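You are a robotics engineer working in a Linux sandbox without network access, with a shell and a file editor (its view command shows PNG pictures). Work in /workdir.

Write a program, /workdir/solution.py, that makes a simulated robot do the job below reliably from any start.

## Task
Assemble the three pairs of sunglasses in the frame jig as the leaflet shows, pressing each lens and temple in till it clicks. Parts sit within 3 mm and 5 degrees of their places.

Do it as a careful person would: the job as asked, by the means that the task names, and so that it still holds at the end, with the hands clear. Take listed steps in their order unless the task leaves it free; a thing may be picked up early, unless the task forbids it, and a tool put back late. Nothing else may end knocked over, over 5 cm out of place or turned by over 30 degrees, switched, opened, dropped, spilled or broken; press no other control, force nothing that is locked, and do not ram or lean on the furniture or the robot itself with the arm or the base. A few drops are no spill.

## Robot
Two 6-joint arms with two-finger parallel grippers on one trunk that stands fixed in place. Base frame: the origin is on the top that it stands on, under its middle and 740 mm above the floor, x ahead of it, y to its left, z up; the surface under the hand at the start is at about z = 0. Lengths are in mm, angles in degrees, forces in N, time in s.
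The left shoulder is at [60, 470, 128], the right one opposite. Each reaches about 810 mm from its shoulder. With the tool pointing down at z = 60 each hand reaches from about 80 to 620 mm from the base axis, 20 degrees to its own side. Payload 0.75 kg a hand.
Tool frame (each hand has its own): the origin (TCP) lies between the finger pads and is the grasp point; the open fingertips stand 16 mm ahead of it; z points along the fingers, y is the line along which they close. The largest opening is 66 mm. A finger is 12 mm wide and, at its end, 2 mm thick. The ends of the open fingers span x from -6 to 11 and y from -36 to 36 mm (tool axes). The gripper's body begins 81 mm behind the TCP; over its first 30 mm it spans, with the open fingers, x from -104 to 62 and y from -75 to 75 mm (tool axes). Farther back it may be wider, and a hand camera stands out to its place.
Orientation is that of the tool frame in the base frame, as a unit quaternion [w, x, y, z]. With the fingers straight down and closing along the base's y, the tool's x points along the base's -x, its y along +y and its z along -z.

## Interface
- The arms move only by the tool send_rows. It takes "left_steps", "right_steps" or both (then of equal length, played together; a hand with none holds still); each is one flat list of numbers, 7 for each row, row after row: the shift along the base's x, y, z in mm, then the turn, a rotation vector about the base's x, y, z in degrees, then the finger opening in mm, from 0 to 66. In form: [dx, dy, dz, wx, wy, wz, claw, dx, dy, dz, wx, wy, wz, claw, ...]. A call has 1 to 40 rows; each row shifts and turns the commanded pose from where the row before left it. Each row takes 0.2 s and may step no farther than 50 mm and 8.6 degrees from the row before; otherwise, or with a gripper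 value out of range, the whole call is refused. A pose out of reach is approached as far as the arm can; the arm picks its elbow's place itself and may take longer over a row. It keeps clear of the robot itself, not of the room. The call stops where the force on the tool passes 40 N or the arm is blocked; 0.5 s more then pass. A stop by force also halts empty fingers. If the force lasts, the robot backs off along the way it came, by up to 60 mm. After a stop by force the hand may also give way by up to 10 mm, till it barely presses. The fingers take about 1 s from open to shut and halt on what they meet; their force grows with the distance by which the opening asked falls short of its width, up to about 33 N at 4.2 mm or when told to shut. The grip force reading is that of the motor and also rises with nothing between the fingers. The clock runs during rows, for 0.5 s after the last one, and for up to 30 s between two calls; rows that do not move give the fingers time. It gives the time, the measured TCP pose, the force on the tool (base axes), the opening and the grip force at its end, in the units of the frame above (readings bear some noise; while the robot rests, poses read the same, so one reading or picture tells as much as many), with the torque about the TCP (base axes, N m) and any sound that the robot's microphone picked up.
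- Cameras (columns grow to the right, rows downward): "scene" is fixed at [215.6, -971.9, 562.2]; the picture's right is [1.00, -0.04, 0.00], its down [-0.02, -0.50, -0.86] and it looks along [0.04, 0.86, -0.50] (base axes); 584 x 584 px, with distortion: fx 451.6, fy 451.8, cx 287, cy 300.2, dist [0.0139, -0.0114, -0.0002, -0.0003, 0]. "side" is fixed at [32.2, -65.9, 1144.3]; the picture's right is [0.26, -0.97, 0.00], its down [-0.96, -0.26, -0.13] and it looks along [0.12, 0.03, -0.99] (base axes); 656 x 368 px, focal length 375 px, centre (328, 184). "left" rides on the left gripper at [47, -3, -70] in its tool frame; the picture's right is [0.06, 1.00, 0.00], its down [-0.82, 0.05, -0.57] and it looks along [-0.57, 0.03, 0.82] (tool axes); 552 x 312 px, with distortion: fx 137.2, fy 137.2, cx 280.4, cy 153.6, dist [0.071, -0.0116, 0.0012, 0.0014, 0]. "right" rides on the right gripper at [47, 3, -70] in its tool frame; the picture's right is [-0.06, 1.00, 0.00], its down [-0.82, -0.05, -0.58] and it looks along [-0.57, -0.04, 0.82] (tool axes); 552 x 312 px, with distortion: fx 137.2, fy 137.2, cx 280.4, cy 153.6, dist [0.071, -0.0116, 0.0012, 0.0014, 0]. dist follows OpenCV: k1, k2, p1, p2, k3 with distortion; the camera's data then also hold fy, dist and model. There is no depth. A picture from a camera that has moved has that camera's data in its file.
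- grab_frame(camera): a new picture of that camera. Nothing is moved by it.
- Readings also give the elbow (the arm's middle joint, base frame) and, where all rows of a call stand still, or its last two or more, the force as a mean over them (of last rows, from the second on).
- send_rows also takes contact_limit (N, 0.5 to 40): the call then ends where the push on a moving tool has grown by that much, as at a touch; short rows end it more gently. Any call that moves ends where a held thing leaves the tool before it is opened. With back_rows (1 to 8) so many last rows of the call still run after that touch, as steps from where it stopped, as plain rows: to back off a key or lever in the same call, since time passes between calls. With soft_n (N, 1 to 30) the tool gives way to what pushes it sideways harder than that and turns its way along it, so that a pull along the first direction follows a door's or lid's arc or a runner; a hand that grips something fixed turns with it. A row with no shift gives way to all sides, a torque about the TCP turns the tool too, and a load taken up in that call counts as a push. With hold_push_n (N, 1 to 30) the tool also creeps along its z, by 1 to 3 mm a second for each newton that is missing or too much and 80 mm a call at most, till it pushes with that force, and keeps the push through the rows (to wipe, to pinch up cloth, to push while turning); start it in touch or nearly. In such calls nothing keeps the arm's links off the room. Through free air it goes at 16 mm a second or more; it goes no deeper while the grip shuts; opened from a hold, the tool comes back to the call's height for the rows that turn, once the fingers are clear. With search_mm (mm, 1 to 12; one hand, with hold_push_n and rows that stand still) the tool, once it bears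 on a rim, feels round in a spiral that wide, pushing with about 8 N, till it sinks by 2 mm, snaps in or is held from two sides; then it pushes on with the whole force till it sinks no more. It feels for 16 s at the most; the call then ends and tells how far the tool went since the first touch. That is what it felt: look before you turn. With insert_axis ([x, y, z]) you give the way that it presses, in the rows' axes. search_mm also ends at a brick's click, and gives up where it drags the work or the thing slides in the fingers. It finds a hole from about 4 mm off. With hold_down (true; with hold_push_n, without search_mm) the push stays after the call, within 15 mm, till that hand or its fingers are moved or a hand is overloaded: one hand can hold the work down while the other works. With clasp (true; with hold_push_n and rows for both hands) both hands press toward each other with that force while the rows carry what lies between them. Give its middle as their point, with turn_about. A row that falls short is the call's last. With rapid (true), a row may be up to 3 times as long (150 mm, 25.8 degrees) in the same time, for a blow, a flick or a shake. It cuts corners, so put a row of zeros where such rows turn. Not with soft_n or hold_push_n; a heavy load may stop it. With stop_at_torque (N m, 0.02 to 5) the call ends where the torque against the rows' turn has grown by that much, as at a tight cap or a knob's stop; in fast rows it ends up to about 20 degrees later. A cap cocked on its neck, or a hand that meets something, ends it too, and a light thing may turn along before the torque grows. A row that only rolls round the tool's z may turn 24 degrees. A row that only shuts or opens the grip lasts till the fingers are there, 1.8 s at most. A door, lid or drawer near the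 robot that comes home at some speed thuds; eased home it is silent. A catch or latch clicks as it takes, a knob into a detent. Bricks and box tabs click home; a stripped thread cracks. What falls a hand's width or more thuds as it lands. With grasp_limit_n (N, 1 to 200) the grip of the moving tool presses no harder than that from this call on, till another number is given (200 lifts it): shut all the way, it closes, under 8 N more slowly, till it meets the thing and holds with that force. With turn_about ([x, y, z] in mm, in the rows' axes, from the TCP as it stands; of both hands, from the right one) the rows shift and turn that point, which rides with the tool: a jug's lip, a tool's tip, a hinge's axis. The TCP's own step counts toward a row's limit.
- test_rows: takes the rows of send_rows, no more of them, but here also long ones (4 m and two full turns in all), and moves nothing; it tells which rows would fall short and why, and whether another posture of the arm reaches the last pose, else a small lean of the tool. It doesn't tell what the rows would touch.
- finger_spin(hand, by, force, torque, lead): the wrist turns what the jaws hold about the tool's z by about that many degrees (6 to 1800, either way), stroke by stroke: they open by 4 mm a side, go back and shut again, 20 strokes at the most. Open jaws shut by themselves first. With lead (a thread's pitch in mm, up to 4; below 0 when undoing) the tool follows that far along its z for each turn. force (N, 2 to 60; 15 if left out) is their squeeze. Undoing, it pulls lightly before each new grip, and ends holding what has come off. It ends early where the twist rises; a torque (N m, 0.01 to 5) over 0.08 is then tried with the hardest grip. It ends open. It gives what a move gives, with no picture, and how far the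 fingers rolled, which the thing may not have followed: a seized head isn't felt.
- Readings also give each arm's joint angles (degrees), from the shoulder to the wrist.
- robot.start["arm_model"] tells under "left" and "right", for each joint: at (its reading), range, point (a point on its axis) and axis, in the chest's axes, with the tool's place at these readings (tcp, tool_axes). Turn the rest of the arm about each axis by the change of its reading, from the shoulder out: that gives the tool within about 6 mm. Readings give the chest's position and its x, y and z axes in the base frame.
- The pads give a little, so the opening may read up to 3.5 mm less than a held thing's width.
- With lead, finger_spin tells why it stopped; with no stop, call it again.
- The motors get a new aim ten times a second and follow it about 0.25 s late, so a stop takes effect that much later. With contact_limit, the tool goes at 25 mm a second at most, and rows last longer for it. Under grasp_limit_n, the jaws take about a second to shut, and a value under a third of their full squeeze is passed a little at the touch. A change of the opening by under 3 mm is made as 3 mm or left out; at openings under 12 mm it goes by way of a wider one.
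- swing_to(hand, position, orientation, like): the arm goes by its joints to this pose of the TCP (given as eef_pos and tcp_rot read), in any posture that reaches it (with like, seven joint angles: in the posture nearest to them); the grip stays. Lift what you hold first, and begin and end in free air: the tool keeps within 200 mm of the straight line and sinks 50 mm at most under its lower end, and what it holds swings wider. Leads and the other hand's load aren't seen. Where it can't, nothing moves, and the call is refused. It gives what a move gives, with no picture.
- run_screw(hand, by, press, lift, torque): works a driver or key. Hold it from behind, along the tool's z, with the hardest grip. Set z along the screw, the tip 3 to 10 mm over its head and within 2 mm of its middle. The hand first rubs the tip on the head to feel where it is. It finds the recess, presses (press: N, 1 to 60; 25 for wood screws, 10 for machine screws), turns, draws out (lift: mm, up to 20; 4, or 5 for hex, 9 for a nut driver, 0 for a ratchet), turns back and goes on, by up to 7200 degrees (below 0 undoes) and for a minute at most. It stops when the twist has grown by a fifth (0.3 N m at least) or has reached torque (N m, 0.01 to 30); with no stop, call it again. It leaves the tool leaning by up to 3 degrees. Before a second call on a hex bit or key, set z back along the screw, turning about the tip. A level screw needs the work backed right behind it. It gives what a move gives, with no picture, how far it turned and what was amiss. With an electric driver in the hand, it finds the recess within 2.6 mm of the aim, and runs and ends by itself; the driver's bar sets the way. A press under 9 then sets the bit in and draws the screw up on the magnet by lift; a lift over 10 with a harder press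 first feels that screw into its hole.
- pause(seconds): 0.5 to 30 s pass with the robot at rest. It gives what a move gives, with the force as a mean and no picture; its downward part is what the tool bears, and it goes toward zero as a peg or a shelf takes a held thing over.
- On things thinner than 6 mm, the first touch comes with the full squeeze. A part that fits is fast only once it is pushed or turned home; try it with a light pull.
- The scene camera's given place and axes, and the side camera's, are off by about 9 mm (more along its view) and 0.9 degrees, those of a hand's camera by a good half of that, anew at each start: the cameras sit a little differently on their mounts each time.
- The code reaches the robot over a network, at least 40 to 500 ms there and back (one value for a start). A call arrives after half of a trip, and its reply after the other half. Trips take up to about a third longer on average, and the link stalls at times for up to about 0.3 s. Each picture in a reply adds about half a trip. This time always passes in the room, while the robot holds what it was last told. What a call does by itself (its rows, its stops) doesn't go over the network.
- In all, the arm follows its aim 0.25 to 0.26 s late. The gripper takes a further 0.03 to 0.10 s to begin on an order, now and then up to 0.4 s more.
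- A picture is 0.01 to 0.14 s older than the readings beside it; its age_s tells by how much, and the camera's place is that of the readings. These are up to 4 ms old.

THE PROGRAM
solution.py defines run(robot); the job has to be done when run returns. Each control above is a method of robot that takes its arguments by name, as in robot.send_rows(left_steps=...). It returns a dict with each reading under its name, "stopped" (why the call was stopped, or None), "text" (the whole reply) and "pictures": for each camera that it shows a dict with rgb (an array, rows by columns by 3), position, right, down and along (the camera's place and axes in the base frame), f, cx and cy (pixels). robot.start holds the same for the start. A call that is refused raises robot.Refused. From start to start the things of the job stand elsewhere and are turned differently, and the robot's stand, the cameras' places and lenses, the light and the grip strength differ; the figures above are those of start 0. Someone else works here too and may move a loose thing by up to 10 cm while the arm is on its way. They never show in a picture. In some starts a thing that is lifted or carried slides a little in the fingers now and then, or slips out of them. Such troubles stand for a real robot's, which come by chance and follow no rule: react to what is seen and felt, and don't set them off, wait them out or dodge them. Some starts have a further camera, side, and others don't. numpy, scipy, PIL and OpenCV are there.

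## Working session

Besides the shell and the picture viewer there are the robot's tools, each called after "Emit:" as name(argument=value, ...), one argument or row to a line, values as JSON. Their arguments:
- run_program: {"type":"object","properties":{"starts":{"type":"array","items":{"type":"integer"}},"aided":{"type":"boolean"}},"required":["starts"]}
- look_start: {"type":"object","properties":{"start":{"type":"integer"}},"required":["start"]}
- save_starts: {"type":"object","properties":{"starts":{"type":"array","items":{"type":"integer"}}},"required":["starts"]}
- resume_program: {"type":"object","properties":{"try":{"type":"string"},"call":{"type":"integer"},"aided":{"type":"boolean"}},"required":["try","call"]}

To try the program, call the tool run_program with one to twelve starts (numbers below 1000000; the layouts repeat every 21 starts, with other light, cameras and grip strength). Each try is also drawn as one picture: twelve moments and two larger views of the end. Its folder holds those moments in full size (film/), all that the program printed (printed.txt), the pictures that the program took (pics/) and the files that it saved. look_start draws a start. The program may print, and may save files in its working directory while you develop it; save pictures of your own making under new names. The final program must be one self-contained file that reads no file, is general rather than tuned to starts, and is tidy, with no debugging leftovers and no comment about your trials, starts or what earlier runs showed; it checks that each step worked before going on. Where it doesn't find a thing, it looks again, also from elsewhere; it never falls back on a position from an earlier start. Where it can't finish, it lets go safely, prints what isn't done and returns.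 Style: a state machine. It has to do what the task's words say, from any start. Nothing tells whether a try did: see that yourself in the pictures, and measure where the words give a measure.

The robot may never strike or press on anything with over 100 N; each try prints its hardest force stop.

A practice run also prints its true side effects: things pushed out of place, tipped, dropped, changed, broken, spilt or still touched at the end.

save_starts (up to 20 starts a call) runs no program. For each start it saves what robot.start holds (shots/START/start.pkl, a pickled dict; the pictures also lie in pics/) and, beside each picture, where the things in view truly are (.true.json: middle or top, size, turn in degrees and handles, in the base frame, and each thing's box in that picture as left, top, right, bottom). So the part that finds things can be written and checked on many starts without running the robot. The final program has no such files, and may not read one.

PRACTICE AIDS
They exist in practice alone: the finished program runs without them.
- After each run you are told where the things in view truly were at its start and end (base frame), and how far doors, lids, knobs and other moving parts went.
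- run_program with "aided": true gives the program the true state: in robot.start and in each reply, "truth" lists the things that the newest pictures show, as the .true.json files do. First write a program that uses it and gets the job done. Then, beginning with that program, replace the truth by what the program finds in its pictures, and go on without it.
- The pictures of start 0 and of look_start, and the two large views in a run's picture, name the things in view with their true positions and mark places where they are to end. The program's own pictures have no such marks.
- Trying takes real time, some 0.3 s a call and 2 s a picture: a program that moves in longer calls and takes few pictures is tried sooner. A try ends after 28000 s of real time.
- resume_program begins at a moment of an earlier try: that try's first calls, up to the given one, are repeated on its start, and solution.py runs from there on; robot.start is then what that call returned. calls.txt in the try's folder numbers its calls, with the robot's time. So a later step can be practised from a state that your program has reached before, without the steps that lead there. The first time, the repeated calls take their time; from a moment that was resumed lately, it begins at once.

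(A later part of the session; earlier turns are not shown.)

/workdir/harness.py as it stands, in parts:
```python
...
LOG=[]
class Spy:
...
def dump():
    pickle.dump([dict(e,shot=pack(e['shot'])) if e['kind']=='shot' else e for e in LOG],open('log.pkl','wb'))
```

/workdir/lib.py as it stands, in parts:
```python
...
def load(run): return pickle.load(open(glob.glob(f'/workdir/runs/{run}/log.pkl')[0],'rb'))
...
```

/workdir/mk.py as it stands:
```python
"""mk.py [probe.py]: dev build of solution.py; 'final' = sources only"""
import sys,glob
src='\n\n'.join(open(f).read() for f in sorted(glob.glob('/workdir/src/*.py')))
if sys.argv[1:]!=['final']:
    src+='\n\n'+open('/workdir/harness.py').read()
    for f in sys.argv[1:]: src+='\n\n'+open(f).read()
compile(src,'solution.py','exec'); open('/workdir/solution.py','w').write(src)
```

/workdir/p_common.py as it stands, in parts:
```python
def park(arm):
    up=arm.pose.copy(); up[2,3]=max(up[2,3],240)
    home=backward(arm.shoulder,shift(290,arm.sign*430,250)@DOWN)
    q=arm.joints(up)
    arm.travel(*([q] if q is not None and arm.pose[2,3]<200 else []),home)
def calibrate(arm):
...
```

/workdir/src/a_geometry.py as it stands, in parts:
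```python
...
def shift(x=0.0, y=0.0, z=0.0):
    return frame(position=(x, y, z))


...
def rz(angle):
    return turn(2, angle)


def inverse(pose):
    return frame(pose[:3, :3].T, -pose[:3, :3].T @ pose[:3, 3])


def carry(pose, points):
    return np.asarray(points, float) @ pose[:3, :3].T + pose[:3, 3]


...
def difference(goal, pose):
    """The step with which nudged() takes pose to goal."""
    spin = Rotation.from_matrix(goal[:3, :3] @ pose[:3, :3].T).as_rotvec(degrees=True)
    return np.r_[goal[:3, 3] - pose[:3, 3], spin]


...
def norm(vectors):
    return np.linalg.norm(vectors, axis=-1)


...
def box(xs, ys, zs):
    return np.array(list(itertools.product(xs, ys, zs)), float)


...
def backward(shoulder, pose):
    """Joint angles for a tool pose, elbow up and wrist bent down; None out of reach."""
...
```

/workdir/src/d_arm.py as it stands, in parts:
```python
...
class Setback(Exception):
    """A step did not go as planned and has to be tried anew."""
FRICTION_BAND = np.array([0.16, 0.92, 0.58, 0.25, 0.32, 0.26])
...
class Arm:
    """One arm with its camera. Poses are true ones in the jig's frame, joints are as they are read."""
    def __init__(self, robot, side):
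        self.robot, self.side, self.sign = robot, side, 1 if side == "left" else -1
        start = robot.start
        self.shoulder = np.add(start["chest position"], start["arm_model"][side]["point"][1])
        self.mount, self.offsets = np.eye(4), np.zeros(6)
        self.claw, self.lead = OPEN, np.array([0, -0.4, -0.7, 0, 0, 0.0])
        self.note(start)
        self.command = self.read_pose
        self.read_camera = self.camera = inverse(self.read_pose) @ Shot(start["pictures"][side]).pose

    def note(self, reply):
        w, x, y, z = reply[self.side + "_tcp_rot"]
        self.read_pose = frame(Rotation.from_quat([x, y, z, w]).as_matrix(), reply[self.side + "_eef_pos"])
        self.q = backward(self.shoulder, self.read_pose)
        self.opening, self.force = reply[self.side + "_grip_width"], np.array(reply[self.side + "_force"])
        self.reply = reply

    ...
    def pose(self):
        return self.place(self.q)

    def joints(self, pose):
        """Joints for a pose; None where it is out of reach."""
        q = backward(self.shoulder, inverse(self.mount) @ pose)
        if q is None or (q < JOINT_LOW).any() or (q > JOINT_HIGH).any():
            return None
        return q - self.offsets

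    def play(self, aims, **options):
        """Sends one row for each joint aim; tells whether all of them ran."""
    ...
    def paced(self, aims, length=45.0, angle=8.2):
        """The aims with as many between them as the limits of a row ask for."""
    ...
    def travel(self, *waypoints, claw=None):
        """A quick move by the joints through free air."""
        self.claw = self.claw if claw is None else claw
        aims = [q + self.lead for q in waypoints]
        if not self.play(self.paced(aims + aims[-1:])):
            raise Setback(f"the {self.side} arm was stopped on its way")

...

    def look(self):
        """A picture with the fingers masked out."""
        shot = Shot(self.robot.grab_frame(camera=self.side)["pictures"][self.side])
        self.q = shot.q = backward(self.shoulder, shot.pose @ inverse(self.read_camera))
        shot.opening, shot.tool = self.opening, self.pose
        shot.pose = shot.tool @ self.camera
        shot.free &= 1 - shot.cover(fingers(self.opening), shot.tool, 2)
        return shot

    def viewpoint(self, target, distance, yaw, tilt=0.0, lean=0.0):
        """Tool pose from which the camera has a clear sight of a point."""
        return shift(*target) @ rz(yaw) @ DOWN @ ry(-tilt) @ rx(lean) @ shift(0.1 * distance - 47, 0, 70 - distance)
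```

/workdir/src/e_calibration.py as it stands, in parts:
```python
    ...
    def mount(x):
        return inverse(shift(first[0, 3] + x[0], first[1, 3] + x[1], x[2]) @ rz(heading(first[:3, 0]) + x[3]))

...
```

```bash
cd /workdir
python - <<'E'
import json,glob
for k in range(21):
    T={}
    for f in glob.glob(f'/workdir/shots/{k}/pics/*.true.json'):
        for t in json.load(open(f))['things']: T[t['name']]=t
    fr=[(n[:3],[int(v) for v in t['centre']],int(t['yaw']),t['tilt']) for n,t in sorted(T.items()) if 'sunglass front' in n]
    te=[(n[:3]+n.split()[1][0].upper(),[int(v) for v in t['centre']],int(t['yaw']),t['tilt']) for n,t in sorted(T.items()) if 'temple' in n and 'plug' in n]
    print(k,' '.join(f'{a}{b}{c}/{d}' for a,b,c,d in fr).replace(', ',','),'|',' '.join(f'{a}{b}{c}/{d}' for a,b,c,d in te).replace(', ',','))
E
```

```text
0 bla[256,337,16]17/27 bro[348,-28,22]28/3 red[319,95,24]-21/13 | blaL[110,-263,4]-69/93 blaR[515,-427,3]-87/88 broL[589,-312,4]-61/93 broR[192,-120,3]-80/88 redL[267,-455,4]-86/93 redR[486,-351,4]-19/93
1 bla[201,43,6]-98/0 bro[230,237,10]113/9 red[322,81,21]-89/3 | blaL[288,-459,4]37/93 blaR[606,-361,3]133/88 broL[220,-390,4]110/93 broR[283,-483,2]-93/84 redL[231,-100,7]-68/92 redR[94,-134,3]-56/88
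2 bla[339,246,24]82/0 bro[469,316,16]171/8 red[376,-41,23]-165/9 | blaL[352,-419,3]145/88 blaR[311,-377,3]-112/88 broL[515,-276,4]-60/93 broR[222,-85,3]177/88 redL[609,-347,4]-68/93 redR[164,-319,3]-150/88
3 bla[311,-18,18]175/0 bro[328,274,23]-180/20 red[293,81,24]179/15 | blaL[156,-301,4]64/93 blaR[413,-449,3]115/88 broL[552,-243,4]-117/93 broR[393,-455,12]124/97 redL[585,-316,4]-30/93 redR[552,-385,3]179/88
4 bla[331,19,18]-156/0 bro[352,169,23]139/6 red[112,248,15]152/9 | blaL[547,-368,4]100/93 blaR[346,-448,3]-85/88 broL[129,-111,4]-60/93 broR[209,-317,3]-45/88 redL[111,-290,4]72/93 redR[192,-365,3]150/88
5 bla[331,372,19]114/11 bro[182,87,13]-161/6 red[235,339,21]125/14 | blaL[568,-267,4]-78/93 blaR[268,-391,3]67/88 broL[195,-121,4]-38/93 broR[477,-401,3]-112/88 redL[105,-278,4]-89/93 redR[278,-445,5]122/91
6 bla[376,14,18]58/0 bro[363,322,23]101/15 red[202,273,6]121/0 | blaL[170,-191,4]175/93 blaR[454,-418,3]-148/88 broL[282,-417,5]9/91 broR[520,-269,2]30/85 redL[539,-265,5]-29/93 redR[205,-348,5]64/90
7 bla[320,26,18]41/0 bro[430,201,24]114/0 red[208,217,15]-30/10 | blaL[515,-259,4]166/93 blaR[436,-417,3]38/88 broL[195,-76,8]-58/90 broR[541,-322,4]177/90 redL[212,-417,4]-175/93 redR[113,-227,3]2/88
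8 bla[202,19,13]75/11 bro[372,183,12]176/15 red[397,66,22]-172/8 | blaL[492,-336,6]115/91 blaR[494,-269,3]-15/88 broL[392,-422,4]-105/93 broR[366,-308,38]53/93 redL[199,-368,4]27/93 redR[456,-367,2]159/84
9 bla[345,27,18]-28/0 bro[415,268,24]-101/0 red[312,332,24]-168/0 | blaL[568,-283,4]-167/93 blaR[512,-176,3]151/88 broL[481,-72,4]144/93 broR[166,-153,3]28/88 redL[257,-421,4]-152/93 redR[192,-295,3]82/88
10 bla[283,62,22]-21/9 bro[157,255,15]-87/12 red[254,345,20]-82/12 | blaL[103,-279,4]178/93 blaR[602,-292,3]10/88 broL[403,-86,10]101/96 broR[499,-410,3]43/88 redL[304,-431,4]-138/93 redR[319,-348,4]-87/93
11 bla[134,172,6]-56/0 bro[363,168,18]-159/20 red[358,62,18]170/0 | blaL[426,-393,4]-100/93 blaR[513,-407,4]-129/90 broL[141,-112,4]-28/93 broR[142,-268,3]-58/88 redL[326,-456,4]79/93 redR[486,-301,7]-2/92
12 bla[336,223,12]-175/13 bro[459,-67,18]54/0 red[339,-4,22]-79/9 | blaL[393,-531,4]-143/93 blaR[559,-460,3]-67/88 broL[247,-463,4]144/93 broR[530,-334,5]-61/89 redL[229,-161,14]89/97 redR[248,-382,8]118/94
13 bla[475,343,17]21/12 bro[350,21,18]17/0 red[261,323,23]-65/14 | blaL[494,22,11]15/91 blaR[536,-304,3]-149/88 broL[536,-380,6]42/93 broR[517,-145,3]151/88 redL[373,-409,4]32/93 redR[309,-412,3]42/88
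14 bla[204,132,6]92/0 bro[384,298,24]-97/0 red[340,86,23]-141/6 | blaL[523,-372,4]98/93 blaR[233,-359,3]-19/88 broL[161,-258,4]82/93 broR[149,-110,3]64/88 redL[511,-216,6]42/93 redR[335,-393,3]77/88
15 bla[334,-17,18]-97/0 bro[332,335,19]139/15 red[157,144,10]-150/4 | blaL[140,-217,4]-158/93 blaR[383,-302,38]9/93 broL[531,-286,4]-61/93 broR[462,-460,3]100/88 redL[203,-41,4]-48/93 redR[507,-415,3]66/88
16 bla[314,-20,18]50/0 bro[335,213,22]-54/19 red[224,322,15]-154/23 | blaL[173,-347,4]-132/93 blaR[165,-224,3]149/88 broL[139,-132,4]-93/93 broR[298,-435,3]3/88 redL[555,-256,4]-49/93 redR[212,-406,3]10/88
17 bla[270,288,24]-14/24 bro[266,81,24]78/14 red[448,34,18]136/0 | blaL[566,-265,4]-139/93 blaR[270,-449,3]65/88 broL[86,-171,4]-170/93 broR[210,-101,3]-6/88 redL[572,-381,4]129/93 redR[503,-431,3]-86/88
18 bla[230,160,21]-176/28 bro[307,-10,18]48/0 red[439,5,22]-90/5 | blaL[354,-133,4]58/93 blaR[517,-310,6]-121/92 broL[476,-108,4]138/93 broR[286,-487,3]25/88 redL[193,-249,4]-26/93 redR[435,-401,3]-48/88
19 bla[339,26,18]-20/0 bro[241,214,24]-115/0 red[362,323,11]148/10 | blaL[528,-353,3]120/93 blaR[148,-326,3]-19/86 broL[124,-302,6]180/93 broR[213,-144,6]-112/83 redL[445,-384,6]62/91 redR[544,-289,3]151/88
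20 bla[189,75,13]143/6 bro[422,171,11]-8/8 red[460,357,12]151/8 | blaL[436,-405,4]68/93 blaR[247,-297,8]134/93 broL[484,-70,4]144/93 broR[553,-285,3]156/88 redL[271,-334,4]-31/93 redR[198,-208,3]-44/88
```

```bash
cd /workdir; python - <<'E'
import re
s=open('src/d_arm.py').read()
s=s.replace('''    def look(self):''','''    def approach(self, goal, way=(0, 0, -1), tolerance=0.25, tries=5, point=(0, 0, 0)):
        """Comes to a pose with each joint moving as it will on the way ahead, and repeats that till it is met."""
        q, ahead = self.joints(goal), self.joints(shift(*way) @ goal)
        if q is None or ahead is None:
            raise Setback(f"the {self.side} arm cannot reach that far")
        side = np.where(ahead - q < -0.002, -1, 1)
        aim, run_up = q + self.lead + side * FRICTION_BAND, side * (2.4 * FRICTION_BAND + 0.1) + 2 * (ahead - q)
        for attempt in range(tries):
            if not self.play(self.paced([aim - run_up, aim - run_up, aim, aim])):
                raise Setback(f"the {self.side} arm was stopped on its way")
            miss = difference(goal @ shift(*point), self.pose @ shift(*point))
            self.trace.append((self.side, attempt, side, self.q, aim - self.q, miss))
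            if norm(miss[:3]) < tolerance:
                break
            if attempt == 0 and norm(miss[3:]) > 0.8:
                aim = aim + q - self.q
            else:
                aim = backward(self.shoulder, shift(*miss[:3] @ self.mount[:3, :3]) @ self.command)
        return miss

    def look(self):''').replace("        self.note(start)\n","        self.note(start)\n        self.trace = []\n")
s=s.replace("self.paced(aims + aims[-1:])","self.paced(aims + 2 * aims[-1:])")
open('src/d_arm.py','w').write(s)
E
cat >> p_common.py <<'E'
def truth_frame(robot):
    T={t['name']:t for t in robot.start['truth']}
    j=[t for n,t in T.items() if 'jig' in n][0]
    print('jig truth',j)
    return T,inverse(shift(*j['centre'][:2],0)@rz((j['yaw']+45)%90-45)@shift(1.3,0,0))
E
cat > p3.py <<'E'
def run(robot):
  robot=Spy(robot); L,R=Arm(robot,'left'),Arm(robot,'right'); T,B=truth_frame(robot); cnt=[0]
  def at(name): return carry(B,T[name]['centre'])
  def orbit(arm,c,views,tries=1):
    s=-arm.sign
    for d,yaw,tilt,lean in views:
        P=arm.viewpoint(c,d,s*yaw,tilt,s*lean)
        low=carry(P,np.r_[box((-6,11),(-36,36),[17]),box((-104,62),(-75,75),(-81,-111))])[:,2].min()
        if low<c[2]+22: P=shift(0,0,c[2]+22-low)@P
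        q=arm.joints(P)
        if q is None or arm.joints(shift(0,0,30)@P) is None: print('  skip',d,yaw,tilt); continue
        up=[arm.joints(shift(0,0,30)@p) for p in (arm.pose,P)]
        arm.travel(*[u for u in up if u is not None])
        cnt[0]+=1; n=len(arm.trace)
        arm.approach(P,(0,0,-1 if cnt[0]%2 else 1),tries=tries if cnt[0]%2 else 1)
        if tries>1 and cnt[0]%2: print('  ilc',[t[5][:3].round(2).tolist() for t in arm.trace[n:]],arm.trace[-1][5][3:])
        arm.look()
  def high(arm,c):
    P=arm.viewpoint(c,230,-arm.sign*40,15)
    u=arm.joints(shift(0,0,max(0,170-arm.pose[2,3]))@arm.pose)
    arm.travel(*[q for q in (u,arm.joints(P)) if q is not None]); arm.look()
  ring=[(115,0,0,0),(120,0,35,0),(120,60,40,0),(125,120,45,0),(115,90,0,0),(115,170,10,0),(120,-50,40,0),(130,30,62,0),(130,100,62,0),(130,-100,15,0)]
  try:
    park(R); calibrate(L)
    fronts=[n for n in T if 'sunglass front' in n and T[n]['tilt']==0 and T[n]['centre'][2]!=18]
    for n in fronts[:2]:
        print(n,T[n],robot.n); high(L,at(n)); orbit(L,at(n),ring,4)
    park(L); calibrate(R)
    n='grey left-hand lens'; print(n,T[n],robot.n); high(R,at(n)); orbit(R,at(n),ring[:2]+ring[2:9:2],4)
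    print('seat',robot.n); orbit(R,np.array([-70,-68,16]),ring[:5])
    ts=sorted([n for n in T if 'plug-in' in n],key=lambda n:norm(np.subtract(T[n]['centre'][:2],(380,-470))))
    for n in ts[:2]:
        print(n,T[n],robot.n); high(R,at(n)); orbit(R,at(n),ring)
  finally:
    LOG.append(dict(kind='trace',trace=L.trace+R.trace,B=B,T=T)); dump()
E
python mk.py p_common.py p3.py
```

```text
(no output)
```

Emit:
run_program(
  starts=[14,6],
  aided=true,
)

```text
start 14: the program crashed; ended at 0 s after 0 calls; force stops 0; side effects: none; picture: runs/009_start14/film.png
truly, at the start (base frame, mm): black sunglass front middle [204.0, 132.0, 6.0], turned 92.0 degrees; brown sunglass front middle [384.0, 298.0, 24.0], turned -97.0 degrees; red sunglass front middle [340.0, 86.0, 23.0], turned -141.0 degrees; green left-hand lens middle [441.0, -142.0, 25.0], turned -91.0 degrees; green right-hand lens middle [440.0, -215.0, 25.0], turned -91.0 degrees; orange left-hand lens middle [289.0, -140.0, 25.0], turned -91.0 degrees; orange right-hand lens middle [288.0, -213.0, 25.0], turned -91.0 degrees; grey left-hand lens middle [365.0, -141.0, 25.0], turned -91.0 degrees; grey right-hand lens middle [364.0, -214.0, 25.0], turned -91.0 degrees; black left-hand plug-in temple middle [523.0, -372.0, 4.0], turned 98.0 degrees; black right-hand plug-in temple middle [233.0, -359.0, 3.0], turned -19.0 degrees; brown left-hand plug-in temple middle [161.0, -258.0, 4.0], turned 82.0 degrees; brown right-hand plug-in temple middle [149.0, -110.0, 3.0], turned 64.0 degrees; red left-hand plug-in temple middle [511.0, -216.0, 6.0], turned 42.0 degrees; red right-hand plug-in temple middle [335.0, -393.0, 3.0], turned 77.0 degrees; temple holder middle [375.0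, -322.0, 17.0], turned -90.0 degrees
truly, at the end (base frame, mm): black sunglass front middle [204.0, 132.0, 6.0], turned 92.0 degrees; brown sunglass front middle [384.0, 298.0, 24.0], turned -97.0 degrees; red sunglass front middle [340.0, 86.0, 23.0], turned -141.0 degrees; green left-hand lens middle [441.0, -142.0, 25.0], turned -91.0 degrees; green right-hand lens middle [440.0, -215.0, 25.0], turned -91.0 degrees; orange left-hand lens middle [289.0, -140.0, 25.0], turned -91.0 degrees; orange right-hand lens middle [288.0, -213.0, 25.0], turned -91.0 degrees; grey left-hand lens middle [365.0, -141.0, 25.0], turned -91.0 degrees; grey right-hand lens middle [364.0, -214.0, 25.0], turned -91.0 degrees; black left-hand plug-in temple middle [523.0, -372.0, 4.0], turned 98.0 degrees; black right-hand plug-in temple middle [233.0, -359.0, 3.0], turned -19.0 degrees; brown left-hand plug-in temple middle [161.0, -258.0, 4.0], turned 82.0 degrees; brown right-hand plug-in temple middle [149.0, -110.0, 3.0], turned 64.0 degrees; red left-hand plug-in temple middle [511.0, -216.0, 6.0], turned 42.0 degrees; red right-hand plug-in temple middle [335.0, -393.0, 3.0], turned 77.0 degrees; temple holder middle [375.0, -322.0, 17.0], turned -90.0 degrees
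Traceback (most recent call last):
  File "solution.py", line 686, in run
    robot=Spy(robot); L,R=Arm(robot,'left'),Arm(robot,'right'); T,B=truth_frame(robot); cnt=[0]
                                                                    ~~~~~~~~~~~^^^^^^^
  File "solution.py", line 680, in truth_frame
    j=[t for n,t in T.items() if 'jig' in n][0]
      ~~~~~~~~~~~~~~~~~~~~~~~~~~~~~~~~~~~~~~^^^
IndexError: list index out of range

start 6: the program crashed; ended at 0 s after 0 calls; force stops 0; side effects: none; picture: runs/009_start6/film.png
truly, at the start (base frame, mm): black sunglass front middle [376.0, 14.0, 18.0], turned 58.0 degrees; brown sunglass front middle [363.0, 322.0, 23.0], turned 101.0 degrees; red sunglass front middle [202.0, 273.0, 6.0], turned 121.0 degrees; green left-hand lens middle [430.0, -143.0, 25.0], turned -90.0 degrees; green right-hand lens middle [430.0, -217.0, 25.0], turned -90.0 degrees; orange left-hand lens middle [278.0, -143.0, 25.0], turned -90.0 degrees; orange right-hand lens middle [278.0, -217.0, 25.0], turned -90.0 degrees; grey left-hand lens middle [354.0, -143.0, 25.0], turned -90.0 degrees; grey right-hand lens middle [354.0, -217.0, 25.0], turned -90.0 degrees; black left-hand plug-in temple middle [170.0, -191.0, 4.0], turned 175.0 degrees; black right-hand plug-in temple middle [454.0, -418.0, 3.0], turned -148.0 degrees; brown left-hand plug-in temple middle [282.0, -417.0, 5.0], turned 9.0 degrees; brown right-hand plug-in temple middle [520.0, -269.0, 2.0], turned 30.0 degrees; red left-hand plug-in temple middle [539.0, -265.0, 5.0], turned -29.0 degrees; red right-hand plug-in temple middle [205.0, -348.0, 5.0], turned 64.0 degrees; temple holder middle [375.0, -322.0, 17.0], turned -90.0 degrees
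truly, at the end (base frame, mm): black sunglass front middle [376.0, 14.0, 18.0], turned 58.0 degrees; brown sunglass front middle [363.0, 322.0, 23.0], turned 101.0 degrees; red sunglass front middle [202.0, 273.0, 6.0], turned 121.0 degrees; green left-hand lens middle [430.0, -143.0, 25.0], turned -90.0 degrees; green right-hand lens middle [430.0, -217.0, 25.0], turned -90.0 degrees; orange left-hand lens middle [278.0, -143.0, 25.0], turned -90.0 degrees; orange right-hand lens middle [278.0, -217.0, 25.0], turned -90.0 degrees; grey left-hand lens middle [354.0, -143.0, 25.0], turned -90.0 degrees; grey right-hand lens middle [354.0, -217.0, 25.0], turned -90.0 degrees; black left-hand plug-in temple middle [170.0, -191.0, 4.0], turned 175.0 degrees; black right-hand plug-in temple middle [454.0, -418.0, 3.0], turned -148.0 degrees; brown left-hand plug-in temple middle [282.0, -417.0, 5.0], turned 9.0 degrees; brown right-hand plug-in temple middle [520.0, -269.0, 2.0], turned 30.0 degrees; red left-hand plug-in temple middle [539.0, -265.0, 5.0], turned -29.0 degrees; red right-hand plug-in temple middle [205.0, -348.0, 5.0], turned 64.0 degrees; temple holder middle [375.0, -322.0, 17.0], turned -90.0 degrees
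Traceback (most recent call last):
  File "solution.py", line 686, in run
    robot=Spy(robot); L,R=Arm(robot,'left'),Arm(robot,'right'); T,B=truth_frame(robot); cnt=[0]
                                                                    ~~~~~~~~~~~^^^^^^^
  File "solution.py", line 680, in truth_frame
    j=[t for n,t in T.items() if 'jig' in n][0]
      ~~~~~~~~~~~~~~~~~~~~~~~~~~~~~~~~~~~~~~^^^
IndexError: list index out of range
```

```bash
cd /workdir; python - <<'E'
s=open('p_common.py').read(); s=s[:s.index('def truth_frame')]; open('p_common.py','w').write(s)
s=open('p3.py').read()
s=s.replace("T,B=truth_frame(robot); cnt=[0]","T={t['name']:t for t in robot.start['truth']}; cnt=[0]").replace("carry(B,T[name]['centre'])","carry((L if 'front' in name else R).mount,T[name]['centre'])").replace("B=B,","mounts=(L.mount,R.mount),")
open('p3.py','w').write(s)
E
python mk.py p_common.py p3.py
```

```text
(no output)
```

Emit:
run_program(
  starts=[14,6],
  aided=true,
)

```text
start 14: the program crashed; ended at 88 s after 52 calls; force stops 1, the hardest at 49 N; side effects: none; picture: runs/010_start14/film.png
truly, at the start (base frame, mm): black sunglass front middle [204.0, 132.0, 6.0], turned 92.0 degrees; brown sunglass front middle [384.0, 298.0, 24.0], turned -97.0 degrees; red sunglass front middle [340.0, 86.0, 23.0], turned -141.0 degrees; green left-hand lens middle [441.0, -142.0, 25.0], turned -91.0 degrees; green right-hand lens middle [440.0, -215.0, 25.0], turned -91.0 degrees; orange left-hand lens middle [289.0, -140.0, 25.0], turned -91.0 degrees; orange right-hand lens middle [288.0, -213.0, 25.0], turned -91.0 degrees; grey left-hand lens middle [365.0, -141.0, 25.0], turned -91.0 degrees; grey right-hand lens middle [364.0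, -214.0, 25.0], turned -91.0 degrees; black left-hand plug-in temple middle [523.0, -372.0, 4.0], turned 98.0 degrees; black right-hand plug-in temple middle [233.0, -359.0, 3.0], turned -19.0 degrees; brown left-hand plug-in temple middle [161.0, -258.0, 4.0], turned 82.0 degrees; brown right-hand plug-in temple middle [149.0, -110.0, 3.0], turned 64.0 degrees; red left-hand plug-in temple middle [511.0, -216.0, 6.0], turned 42.0 degrees; red right-hand plug-in temple middle [335.0, -393.0, 3.0], turned 77.0 degrees; temple holder middle [375.0, -322.0, 17.0], turned -90.0 degrees
truly, at the end (base frame, mm): black sunglass front middle [204.0, 132.0, 6.0], turned 92.0 degrees; brown sunglass front middle [384.0, 298.0, 24.0], turned -97.0 degrees; red sunglass front middle [340.0, 86.0, 23.0], turned -141.0 degrees; green left-hand lens middle [441.0, -142.0, 25.0], turned -91.0 degrees; green right-hand lens middle [440.0, -215.0, 25.0], turned -91.0 degrees; orange left-hand lens middle [289.0, -140.0, 25.0], turned -91.0 degrees; orange right-hand lens middle [288.0, -213.0, 25.0], turned -91.0 degrees; grey left-hand lens middle [365.0, -141.0, 25.0], turned -91.0 degrees; grey right-hand lens middle [364.0, -214.0, 25.0], turned -91.0 degrees; black left-hand plug-in temple middle [523.0, -372.0, 4.0], turned 98.0 degrees; black right-hand plug-in temple middle [233.0, -359.0, 3.0], turned -19.0 degrees; brown left-hand plug-in temple middle [161.0, -258.0, 4.0], turned 82.0 degrees; brown right-hand plug-in temple middle [149.0, -110.0, 3.0], turned 64.0 degrees; red left-hand plug-in temple middle [511.0, -216.0, 6.0], turned 42.0 degrees; red right-hand plug-in temple middle [335.0, -393.0, 3.0], turned 77.0 degrees; front rest middle [398.0, 273.0, 9.0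], turned -93.0 degrees
44  1.29 -0.11 -0.02  0.26 -0.08] chi 1.7 [ 0.   -0.02  0.19  1.19  0.06 -0.17] [358.8   21.28  -0.22   0.     0.     1.  ] lead [ 0.17  1.45 -1.85 -0.42  0.63 -0.14]
[-51.38  21.35  80.2  -10.57  70.31 -39.67]
0.87 210 [-0.42  1.73  0.15  0.72  0.21 -0.2 ] chi 2.12 [ 0.   -0.11  0.28  1.17  0.03 -0.2 ] [358.5   21.71   0.04   0.     0.     1.01] lead [-0.08 -0.51 -0.59  0.1   0.2   0.12]
[-57.7   31.79  65.55  -3.21  72.66  11.93]
0.94 291 [-0.32 -0.16 -0.06 -0.15 -0.27  0.03] chi 2.04 [ 0.   -0.14  0.34  1.16  0.03 -0.21] [358.18  21.88  -0.04   0.     0.     1.03] lead [-0.64  0.55 -0.39  1.46 -0.7  -0.69]
cam True [-4.53  9.9   2.72 -0.27  0.18  0.07] 1.7413622616750197 [ 0.   -0.12  0.32  1.18  0.04 -0.13] [358.18  21.79  -0.13   0.     0.     0.85]
black sunglass front {'name': 'black sunglass front', 'centre': [204.0, 132.0, 6.0], 'size': [141.0, 47.0, 12.0], 'yaw': 92.0, 'tilt': 0, 'foot_top_z': [0.0, 12.0]} 16
  ilc [[-0.73, -1.63, -8.75], [0.61, 0.4, 0.55], [-0.79, 0.12, 1.04], [0.11, -0.19, -0.55]] [-0.   -0.36  0.07]
  skip 120 60 40
  ilc [[-0.45, -1.15, -9.26], [-0.87, -1.59, 0.91], [0.53, 0.49, 0.12], [-0.38, -0.6, -0.48]] [-0.36 -0.08 -0.2 ]
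  ilc [[-0.12, -0.61, -9.08], [-0.6, -0.18, -0.5], [0.28, -0.39, 0.29], [0.68, -0.99, -0.8]] [ 0.26  0.17 -0.12]
  ilc [[0.63, -0.54, -11.14], [-0.15, -0.23, 0.47], [-0.06, 0.06, 1.28], [0.03, 0.84, -1.34]] [-0.16  0.13 -0.03]
   [52 t=88.3] stopped in row 19 (left hand): the force on the tool passed its limit at 49 N (the readings are from after the stop); the commanded pose is now the measured one stops so far: 1, the hardest at 49 N|stopped in row 19 (left hand): the force on the tool passed its limit at 49 N (the readings are from after the stop); the commanded pose is now the measured one
Traceback (most recent call last):
  File "solution.py", line 706, in run
    print(n,T[n],robot.n); high(L,at(n)); orbit(L,at(n),ring,4)
                                          ~~~~~^^^^^^^^^^^^^^^^
  File "solution.py", line 692, in orbit
    arm.travel(*[u for u in up if u is not None])
    ~~~~~~~~~~^^^^^^^^^^^^^^^^^^^^^^^^^^^^^^^^^^^
  File "solution.py", line 541, in travel
    raise Setback(f"the {self.side} arm was stopped on its way")
<run_path>.Setback: the left arm was stopped on its way

start 6: the program ran to its end; ended at 353 s after 181 calls; force stops 0; side effects: sun temple holder was pushed out of place; picture: runs/010_start6/film.png
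truly, at the start (base frame, mm): black sunglass front middle [376.0, 14.0, 18.0], turned 58.0 degrees; brown sunglass front middle [363.0, 322.0, 23.0], turned 101.0 degrees; red sunglass front middle [202.0, 273.0, 6.0], turned 121.0 degrees; green left-hand lens middle [430.0, -143.0, 25.0], turned -90.0 degrees; green right-hand lens middle [430.0, -217.0, 25.0], turned -90.0 degrees; orange left-hand lens middle [278.0, -143.0, 25.0], turned -90.0 degrees; orange right-hand lens middle [278.0, -217.0, 25.0], turned -90.0 degrees; grey left-hand lens middle [354.0, -143.0, 25.0], turned -90.0 degrees; grey right-hand lens middle [354.0, -217.0, 25.0], turned -90.0 degrees; black left-hand plug-in temple middle [170.0, -191.0, 4.0], turned 175.0 degrees; black right-hand plug-in temple middle [454.0, -418.0, 3.0], turned -148.0 degrees; brown left-hand plug-in temple middle [282.0, -417.0, 5.0], turned 9.0 degrees; brown right-hand plug-in temple middle [520.0, -269.0, 2.0], turned 30.0 degrees; red left-hand plug-in temple middle [539.0, -265.0, 5.0], turned -29.0 degrees; red right-hand plug-in temple middle [205.0, -348.0, 5.0], turned 64.0 degrees; temple holder middle [375.0, -322.0, 17.0], turned -90.0 degrees
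truly, at the end (base frame, mm): black sunglass front middle [376.0, 14.0, 18.0], turned 58.0 degrees; brown sunglass front middle [363.0, 322.0, 23.0], turned 101.0 degrees; red sunglass front middle [202.0, 273.0, 6.0], turned 121.0 degrees; green left-hand lens middle [436.0, -136.0, 25.0], turned -99.0 degrees; green right-hand lens middle [426.0, -209.0, 25.0], turned -99.0 degrees; orange left-hand lens middle [285.0, -117.0, 25.0], turned -97.0 degrees; orange right-hand lens middle [276.0, -190.0, 25.0], turned -97.0 degrees; grey left-hand lens middle [361.0, -126.0, 25.0], turned -98.0 degrees; grey right-hand lens middle [351.0, -198.0, 25.0], turned -98.0 degrees; black left-hand plug-in temple middle [170.0, -191.0, 4.0], turned 175.0 degrees; black right-hand plug-in temple middle [454.0, -418.0, 3.0], turned -148.0 degrees; brown left-hand plug-in temple middle [283.0, -416.0, 4.0], turned 0.0 degrees; brown right-hand plug-in temple middle [520.0, -269.0, 2.0], turned 30.0 degrees; red left-hand plug-in temple middle [539.0, -265.0, 5.0], turned -30.0 degrees; red right-hand plug-in temple middle [190.0, -338.0, 3.0], turned 58.0 degrees; temple holder middle [342.0, -269.0, 17.0], turned -99.0 degrees
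1.12   1.84   3.71  -3.33]
[ 50.36  35.44  53.35  19.02  81.43 -56.18]
0.8 302 [-4.64  1.14 -1.24 -0.49  0.04  0.25] chi 1.44 [ 0.    0.38 -0.23 -2.78 -0.94 -2.84] [365.33  19.51  -0.35   0.     0.    -1.55] lead [ 0.01 -0.06  0.26 -0.71 -0.52 -0.22]
[  41.52   18.26  106.19   78.31   39.11 -100.52]
0.82 357 [ 4.09 -3.07  0.92  0.57  0.39 -0.59] chi 1.99 [ 0.    0.15  0.12 -3.4  -0.7  -3.15] [366.98  14.09  -0.96   0.     0.    -1.28] lead [-0.21 -2.06  0.61 -0.12 -0.59 -0.35]
[ 59.56  16.7   92.75 -11.58  37.97  28.26]
0.79 254 [ 0.1  -0.5   0.5  -0.03 -0.06 -0.02] chi 1.88 [ 0.    0.22  0.07 -3.38 -0.71 -3.15] [367.18  14.16  -1.03   0.     0.    -1.3 ] lead [-0.12 -1.66 -1.27  0.52  0.4  -0.54]
[ 71.15  34.78  60.57 -26.71  82.06  89.42]
0.72 234 [-1.36 -1.93 -0.57  0.03  0.2   0.15] chi 2.49 [ 0.   -0.11  0.39 -3.44 -0.77 -3.03] [366.36  12.87  -0.18   0.     0.    -1.38] lead [-0.22  0.49 -1.01  0.59 -0.18  0.  ]
[53.23 27.87 69.72 12.31 74.59 45.79]
0.85 210 [-0.22 -1.56 -0.62 -0.3   0.04  0.04] chi 2.75 [ 0.   -0.26  0.56 -3.42 -0.8  -3.08] [365.91  12.23   0.12   0.     0.    -1.32] lead [-0.44 -1.94  0.17  0.82 -0.16 -0.99]
[58.97 40.28 50.71  5.13 79.65 -6.82]
0.84 301 [ 0.31  0.58 -0.18  0.24 -0.03  0.12] chi 2.63 [ 0.   -0.14  0.43 -3.44 -0.78 -3.05] [366.33  12.76  -0.28   0.     0.    -1.3 ] lead [ 0.06  0.37 -0.9  -0.22  0.42 -0.42]
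cam True [-2.92  0.98  2.65  0.02  0.25 -0.08] 2.146873272490463 [ 0.   -0.12  0.38 -3.46 -0.74 -3.07] [366.19  12.62  -0.06   0.     0.    -1.21]
grey left-hand lens {'name': 'grey left-hand lens', 'centre': [354.0, -143.0, 25.0], 'size': [46.0, 36.0, 3.0], 'yaw': -90.0, 'tilt': 0, 'foot_top_z': [23.0, 27.0]} 76
  ilc [[-0.26, -2.14, -3.78], [-0.9, -0.01, 0.4], [0.11, -0.5, 0.15], [0.32, 0.23, 1.9]] [-0.24  0.75  0.13]
  ilc [[2.36, 0.16, -4.02], [0.19, -3.1, 0.82], [-1.92, -0.81, 3.08], [0.23, 1.09, 1.66]] [ 0.21 -0.43 -0.07]
  ilc [[0.72, 1.41, -1.56], [0.23, 0.13, -0.59], [-0.14, -0.34, -1.08], [0.56, 0.2, -0.2]] [-0.46 -0.32 -0.23]
seat 105
black right-hand plug-in temple {'name': 'black right-hand plug-in temple', 'centre': [454.0, -418.0, 3.0], 'size': [16.0, 41.0, 147.0], 'yaw': -148.0, 'tilt': 88, 'foot_top_z': [-12.0, 17.0]} 120
brown left-hand plug-in temple {'name': 'brown left-hand plug-in temple', 'centre': [282.0, -417.0, 5.0], 'size': [16.0, 41.0, 147.0], 'yaw': 9.0, 'tilt': 91, 'foot_top_z': [-8.0, 18.0]} 152
  skip 130 30 62
   [177 t=342.9] None the right forearm leant on something, up to 13 N
```

```bash
cd /workdir; cat > t8.py <<'E'
from lib import *
for run in ('010_start14','010_start6'):
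    tr=load(run)[-1]['trace']
    for t in tr[:46]: print(t[0][0],t[1],''.join('+' if s>0 else '-' for s in t[2]),t[3].round(0),t[4],t[5][:3])
    print()
E
python t8.py; head -20 runs/010_start6/printed.txt | cut -c1-220
```

```text
l 0 ++++-+ [-62.  11. 109.  -1.  58. -63.] [ 0.2   2.27 -0.77 -0.31 -0.13  0.52] [-0.73 -1.63 -8.75]
l 1 ++++-+ [-62.  13. 108.  -2.  59. -62.] [ 0.12  2.02 -0.52  0.12 -0.45  0.27] [0.61 0.4  0.55]
l 2 ++++-+ [-62.  14. 108.  -1.  59. -62.] [ 0.1   1.82 -0.44 -0.06 -0.38  0.11] [-0.79  0.12  1.04]
l 3 ++++-+ [-62.  13. 108.  -2.  59. -62.] [ 0.05  2.02 -0.61  0.07 -0.2   0.11] [ 0.11 -0.19 -0.55]
l 0 +---++ [ -85.    7.  119.   42.   58. -111.] [ 0.54  0.4  -1.48 -0.61 -0.25  0.04] [  0.8   -0.13 -10.55]
l 0 +++--+ [-42.   5. 128. -60.  55. 118.] [-0.55  1.03  1.2  -1.84 -3.23  1.7 ] [-0.45 -1.15 -9.26]
l 1 +++--+ [-42.   5. 130. -61.  52. 119.] [-0.74  1.04  1.15 -2.29 -3.19  2.02] [-0.87 -1.59  0.91]
l 2 +++--+ [-43.   5. 129. -62.  52. 118.] [-0.63  1.01  1.13 -2.12 -3.14  2.06] [0.53 0.49 0.12]
l 3 +++--+ [-43.   5. 129. -61.  52. 118.] [-0.76  1.09  1.13 -2.24 -3.27  2.1 ] [-0.38 -0.6  -0.48]
l 0 +--+++ [-68.  15. 103.  -3.  62.  22.] [-0.62 -0.62 -0.49  1.79 -1.5  -1.23] [-0.43 -0.86 -8.58]
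l 0 +++--+ [-65.  11. 109. -12.  65. 109.] [-0.13  0.46  1.85 -0.14 -3.99  0.21] [-0.12 -0.61 -9.08]
l 1 +++--+ [-66.  11. 111. -12.  61. 109.] [-0.24  0.6   1.77 -0.12 -3.89  0.19] [-0.6  -0.18 -0.5 ]
l 2 +++--+ [-66.  11. 111. -12.  61. 109.] [-0.19  0.53  1.8  -0.2  -4.06  0.31] [ 0.28 -0.39  0.29]
l 3 +++--+ [-66.  10. 111. -12.  61. 109.] [-0.15  1.01  1.3  -0.17 -3.67  0.28] [ 0.68 -0.99 -0.8 ]
l 0 +--+++ [ -83.   26.   93.   28.   91. -141.] [ 0.85 -0.8  -0.97 -0.84 -0.99  0.32] [ 0.93  0.32 -8.  ]
l 0 +++++- [-100.    3.  145.   90.   56. -145.] [ 0.15  3.32 -0.85 -0.02  0.71 -1.62] [  0.63  -0.54 -11.14]
l 1 +++++- [-100.    7.  144.   90.   57. -146.] [ 0.3   2.96 -0.81 -0.08  0.26 -1.54] [-0.15 -0.23  0.47]
l 2 +++++- [-100.    7.  144.   90.   57. -147.] [ 0.19  2.83 -0.79 -0.08  0.52 -1.18] [-0.06  0.06  1.28]
l 3 +++++- [-100.    6.  144.   90.   57. -146.] [ 0.12  3.08 -0.64  0.03  0.64 -1.8 ] [ 0.03  0.84 -1.34]

l 0 ++++-+ [-48.  -9. 133.  -3.  54. -50.] [-0.14  2.75  0.03  0.38 -1.53 -0.11] [ -0.48  -0.98 -10.9 ]
l 1 ++++-+ [-48.  -7. 134.  -3.  53. -50.] [-0.19  3.05  0.07  0.35 -1.74 -0.22] [-0.19 -0.3  -1.54]
l 2 ++++-+ [-48.  -6. 134.  -3.  52. -50.] [-0.33  2.82 -0.44  0.59 -1.   -0.54] [ 0.73 -0.77  3.17]
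l 3 ++++-+ [-48.  -6. 134.  -3.  52. -50.] [ 0.15  2.78 -0.55  0.28 -0.76  0.01] [1.03 0.77 0.64]
l 0 +---++ [ -83.  -18.  147.   42.   55. -114.] [ 0.75  1.87 -0.79  0.28 -1.67 -0.65] [  0.3    0.51 -14.7 ]
l 0 +++--+ [-45. -38. 162. -37.  19.  42.] [-3.47  3.48  1.28  2.86 -5.69 -4.98] [ -2.43  -1.55 -13.32]
l 1 +++--+ [-49. -36. 164. -33.  14.  36.] [-3.05  4.23  1.06  2.04 -5.58 -3.87] [ 1.15  0.2  -1.66]
l 2 +++--+ [-49. -35. 165. -35.  13.  38.] [-2.41  4.45  0.55 -0.43 -5.22 -0.87] [ 2.78 -0.57  1.84]
l 3 +++--+ [-48. -34. 164. -38.  13.  42.] [-2.66  3.52  1.    1.06 -5.12 -2.46] [-1.59  1.75  0.  ]
l 0 +--++- [-15.  -8. 142. -50.  69. 130.] [-0.18 -0.17  0.81 -1.82 -3.09  2.48] [ -2.12  -1.63 -12.54]
l 0 ++++-+ [-57.  -6. 131.  -5.  55.  31.] [-0.83  1.86  0.86  1.98 -2.73 -1.64] [  0.3   -0.04 -10.57]
l 1 ++++-+ [-59.  -5. 132.  -3.  53.  29.] [-0.81  1.84  0.98  1.91 -2.75 -1.52] [-0.42  0.55 -0.44]
l 2 ++++-+ [-59.  -5. 132.  -3.  53.  29.] [-0.49  1.69  1.    1.91 -2.61 -1.38] [1.09 1.18 0.66]
l 3 ++++-+ [-58.  -5. 132.  -3.  53.  29.] [-0.57  1.79  0.95  1.98 -2.89 -1.49] [ 0.45 -1.19 -0.23]
l 0 +--++- [-53. -10. 134. -13.  63. 120.] [ 0.63 -1.04  1.71 -0.59 -4.09  1.34] [ -1.69   3.63 -14.2 ]
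l 0 ++++-- [ -80.    3.  127.   28.   80. -146.] [ 1.07  2.2   0.17 -0.5  -1.99 -0.11] [  0.59   1.02 -11.27]
l 1 ++++-- [ -79.    5.  127.   27.   78. -146.] [ 0.97  2.02  0.36 -0.42 -2.1  -0.09] [-0.26  0.35  0.15]
l 2 ++++-- [ -79.    5.  128.   27.   78. -146.] [ 1.11  2.2  -0.01 -0.5  -2.17  0.13] [ 0.6  -1.92 -0.05]
l 3 ++++-- [ -79.    5.  127.   27.   78. -146.] [ 1.2   2.49 -0.12 -0.5  -2.13 -0.25] [ 0.44 -0.02 -0.86]
l 0 +--++- [  5.  -5. 155. -66.  73. 149.] [-0.16  1.18  1.03 -2.48 -2.46  4.18] [ -5.24  -2.23 -13.62]
l 0 ++++-- [ -58.   -8.  129.    4.   73. -163.] [ 0.75  1.85  0.88 -0.87 -2.86  0.82] [ -1.02  -1.58 -11.34]
l 1 ++++-- [ -58.   -6.  130.    3.   70. -163.] [ 1.16  1.74  0.98 -1.18 -2.84  1.25] [ 0.12  1.06 -0.  ]
l 2 ++++-- [ -57.   -7.  130.    3.   70. -162.] [ 0.93  1.91  0.94 -1.09 -2.65  1.04] [-0.75  0.02 -0.29]
l 3 ++++-- [ -58.   -7.  130.    3.   71. -163.] [ 1.24  1.83  1.04 -1.07 -3.09  1.6 ] [ 1.48 -0.06 -0.39]
r 0 +--+++ [45. 25. 84.  3. 71. 50.] [-0.3  -1.27 -1.09  0.94  0.2  -0.61] [ 0.62 -1.45 -1.32]
r 0 +++--+ [ 62.  12. 109. -40.  50.  93.] [-0.21  0.67  0.16  0.52 -0.66 -0.27] [-0.26 -2.14 -3.78]
r 1 +++--+ [ 61.  12. 110. -40.  49.  93.] [-0.02  0.58  0.28  0.35 -0.58  0.  ] [-0.9  -0.01  0.4 ]
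r 2 +++--+ [ 62.  12. 110. -40.  50.  93.] [-0.18  0.29  0.67  0.3  -1.17 -0.28] [ 0.11 -0.5   0.15]
r 3 +++--+ [ 62.  12. 110. -41.  49.  94.] [-0.17  0.32  0.13  0.76 -0.46 -0.92] [0.32 0.23 1.9 ]
r 0 +---++ [ 43.   3. 125.  44.  17. -48.] [ 0.56 -1.56 -0.6  -2.24 -0.05  2.16] [-3.34 -2.26 -2.88]
r 0 ++++-+ [ 51.  25.  84.   4.  71. -35.] [ 0.3   1.16 -0.37 -0.62 -0.58  0.25] [ 2.36  0.16 -4.02]
r 1 ++++-+ [ 51.  26.  83.   4.  71. -35.] [ 0.1   0.85 -0.03 -0.75 -0.34  0.02] [ 0.19 -3.1   0.82]
r 2 ++++-+ [ 51.  27.  83.   3.  70. -35.] [ 0.13  0.2   0.43 -0.53 -0.3   0.15] [-1.92 -0.81  3.08]
r 3 ++++-+ [ 51.  26.  84.   4.  71. -35.] [ 0.32 -0.07  0.56 -0.85 -0.7   0.43] [0.23 1.09 1.66]
r 0 +--++- [ 65.  31.  82. -33.  89. 127.] [-0.35 -1.94 -0.87  0.79 -0.81 -0.43] [ 2.26 -0.27  0.53]
r 0 ++++-- [  19.   17.  120.   81.   65. -129.] [ 0.55  0.42 -0.05  0.36 -1.35 -0.05] [ 0.72  1.41 -1.56]
r 1 ++++-- [  19.   17.  120.   81.   64. -129.] [ 0.57  0.6  -0.37 -0.08 -1.24 -0.19] [ 0.23  0.13 -0.59]
r 2 ++++-- [  19.   17.  120.   81.   64. -129.] [ 0.49  0.79 -0.22  0.21 -1.15 -0.6 ] [-0.14 -0.34 -1.08]
r 3 ++++-- [  19.   17.  120.   81.   64. -129.] [ 0.46  0.91 -0.27  0.38 -1.11 -0.5 ] [ 0.56  0.2  -0.2 ]
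r 0 +--+++ [57. 32. 75.  3. 74. 62.] [-0.11 -1.33 -0.99  0.92 -0.13 -0.32] [ 0.14  0.01 -1.39]
r 0 +++--+ [ 74.  22.  95. -38.  60. 100.] [-0.16  0.93 -0.48  0.56 -0.54 -0.68] [ 0.74  0.71 -2.95]
r 0 +--++- [ 62.   9. 118.  -3.  13.  12.] [-0.09 -0.94 -1.36 -0.48  0.15 -0.11] [ 2.52 -0.63 -2.16]
r 0 ++++-- [  42.   22.  101.   58.   60. -104.] [ 0.43  0.37  0.25 -0.49 -1.1  -0.13] [-0.56 -1.   -2.76]
r 0 +--+++ [ 62.  35.  71.   4.  75. -24.] [ 0.35 -1.13 -1.7  -0.61  0.55  0.51] [1.56 0.33 0.39]
r 0 ++++-+ [ 7. 21. 96.  4. 63. 11.] [ 0.18  1.29 -0.72 -0.16  0.19  0.12] [ 0.82 -0.99 -2.99]
r 0 +--++- [ 11.  -0. 131. -22.  17.  38.] [ 0.31 -0.85 -0.62 -1.23 -0.13  1.3 ] [-3.03 -0.16 -5.95]

cam True [ 0.4  -2.27  1.36 -0.6  -0.31 -0.03]
jig 0.7690279648998061 309 [343.01  15.83   1.87  -1.31   3.19   1.28]
[-47.85  28.56  64.69 -19.31  78.58  62.16]
0.82 301 [ 0.39  0.61 -1.27 -0.18 -0.45  0.05] chi 0.79 [ 0.   -0.05  0.39  3.25 -0.44 -0.01] [365.07  28.47  -0.03   0.     0.     2.17] lead [-0.37 -0.43  2.02  0.69 -2.81  0.36]
[-36.2   13.72 113.35 -80.38  41.66 109.05]
0.79 335 [-1.48 -0.26 -1.22  0.15  0.94 -0.35] chi 1.18 [ 0.    0.34 -0.14  3.18 -0.38  1.06] [366.54  26.46  -0.85   0.     0.     1.13] lead [-0.6  -1.8   1.29 -2.39 -2.4   2.45]
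[-56.56  10.42 101.89   9.9   34.21 -22.43]
0.77 251 [-0.99 -0.84  0.91 -0.06  0.21 -0.03] chi 1.41 [ 0.    0.08  0.24  3.12 -0.33  1.28] [364.72  27.63  -0.69   0.     0.     0.96] lead [-0.94 -0.92 -0.89  3.14 -0.17 -3.43]
[-69.78  25.84  75.63  27.58  75.51 -89.26]
0.73 235 [-1.32 -0.74  0.39  0.11  0.59 -0.13] chi 1.62 [ 0.   -0.09  0.35  3.13 -0.28  1.22] [364.16  28.     0.01   0.     0.     0.98] lead [-0.05  1.39 -1.39 -0.04  0.57 -0.29]
[-50.31  21.05  80.63 -12.68  70.61 -39.9 ]
0.8 216 [-1.04 -0.16  1.01  0.38  0.56 -0.08] chi 1.89 [ 0.   -0.07  0.26  3.16 -0.26  1.11] [364.34  27.63   0.5    0.     0.     1.07] lead [-0.01 -0.96 -0.21  0.03 -0.04  0.45]
[-56.77  31.31  66.27  -5.36  72.71  11.53]
0.82 301 [ 0.19  0.57  0.6   0.09  0.2  -0.03] chi 1.84 [ 0.   -0.05  0.23  3.17 -0.26  1.11] [364.49  27.67   0.63   0.     0.     1.06] lead [-0.75  1.08 -0.85  1.69 -0.54 -0.71]
cam True [ 0.55 -2.25  1.28 -0.58 -0.42 -0.04] 1.556036291344099 [ 0.    0.04  0.19  3.17 -0.26  1.18] [364.61  27.49   0.35   0.     0.     1.  ]
red sunglass front {'name': 'red sunglass front', 'centre': [202.0, 273.0, 6.0], 'size': [141.0, 47.0, 12.0], 'yaw': 121.0, 'tilt': 0, 'foot_top_z': [0.0, 12.0]} 16
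  ilc [[-0.48, -0.98, -10.9], [-0.19, -0.3, -1.54], [0.73, -0.77, 3.17], [1.03, 0.77, 0.64]] [0.1  0.21 0.21]
  ilc [[-2.43, -1.55, -13.32], [1.15, 0.2, -1.66], [2.78, -0.57, 1.84], [-1.59, 1.75, 0.0]] [ 0.42 -0.09  0.13]
  ilc [[0.3, -0.04, -10.57], [-0.42, 0.55, -0.44], [1.09, 1.18, 0.66], [0.45, -1.19, -0.23]] [-0.13 -0.07  0.11]
  ilc [[0.59, 1.02, -11.27], [-0.26, 0.35, 0.15], [0.6, -1.92, -0.05], [0.44, -0.02, -0.86]] [-0.19 -0.04  0.18]
```

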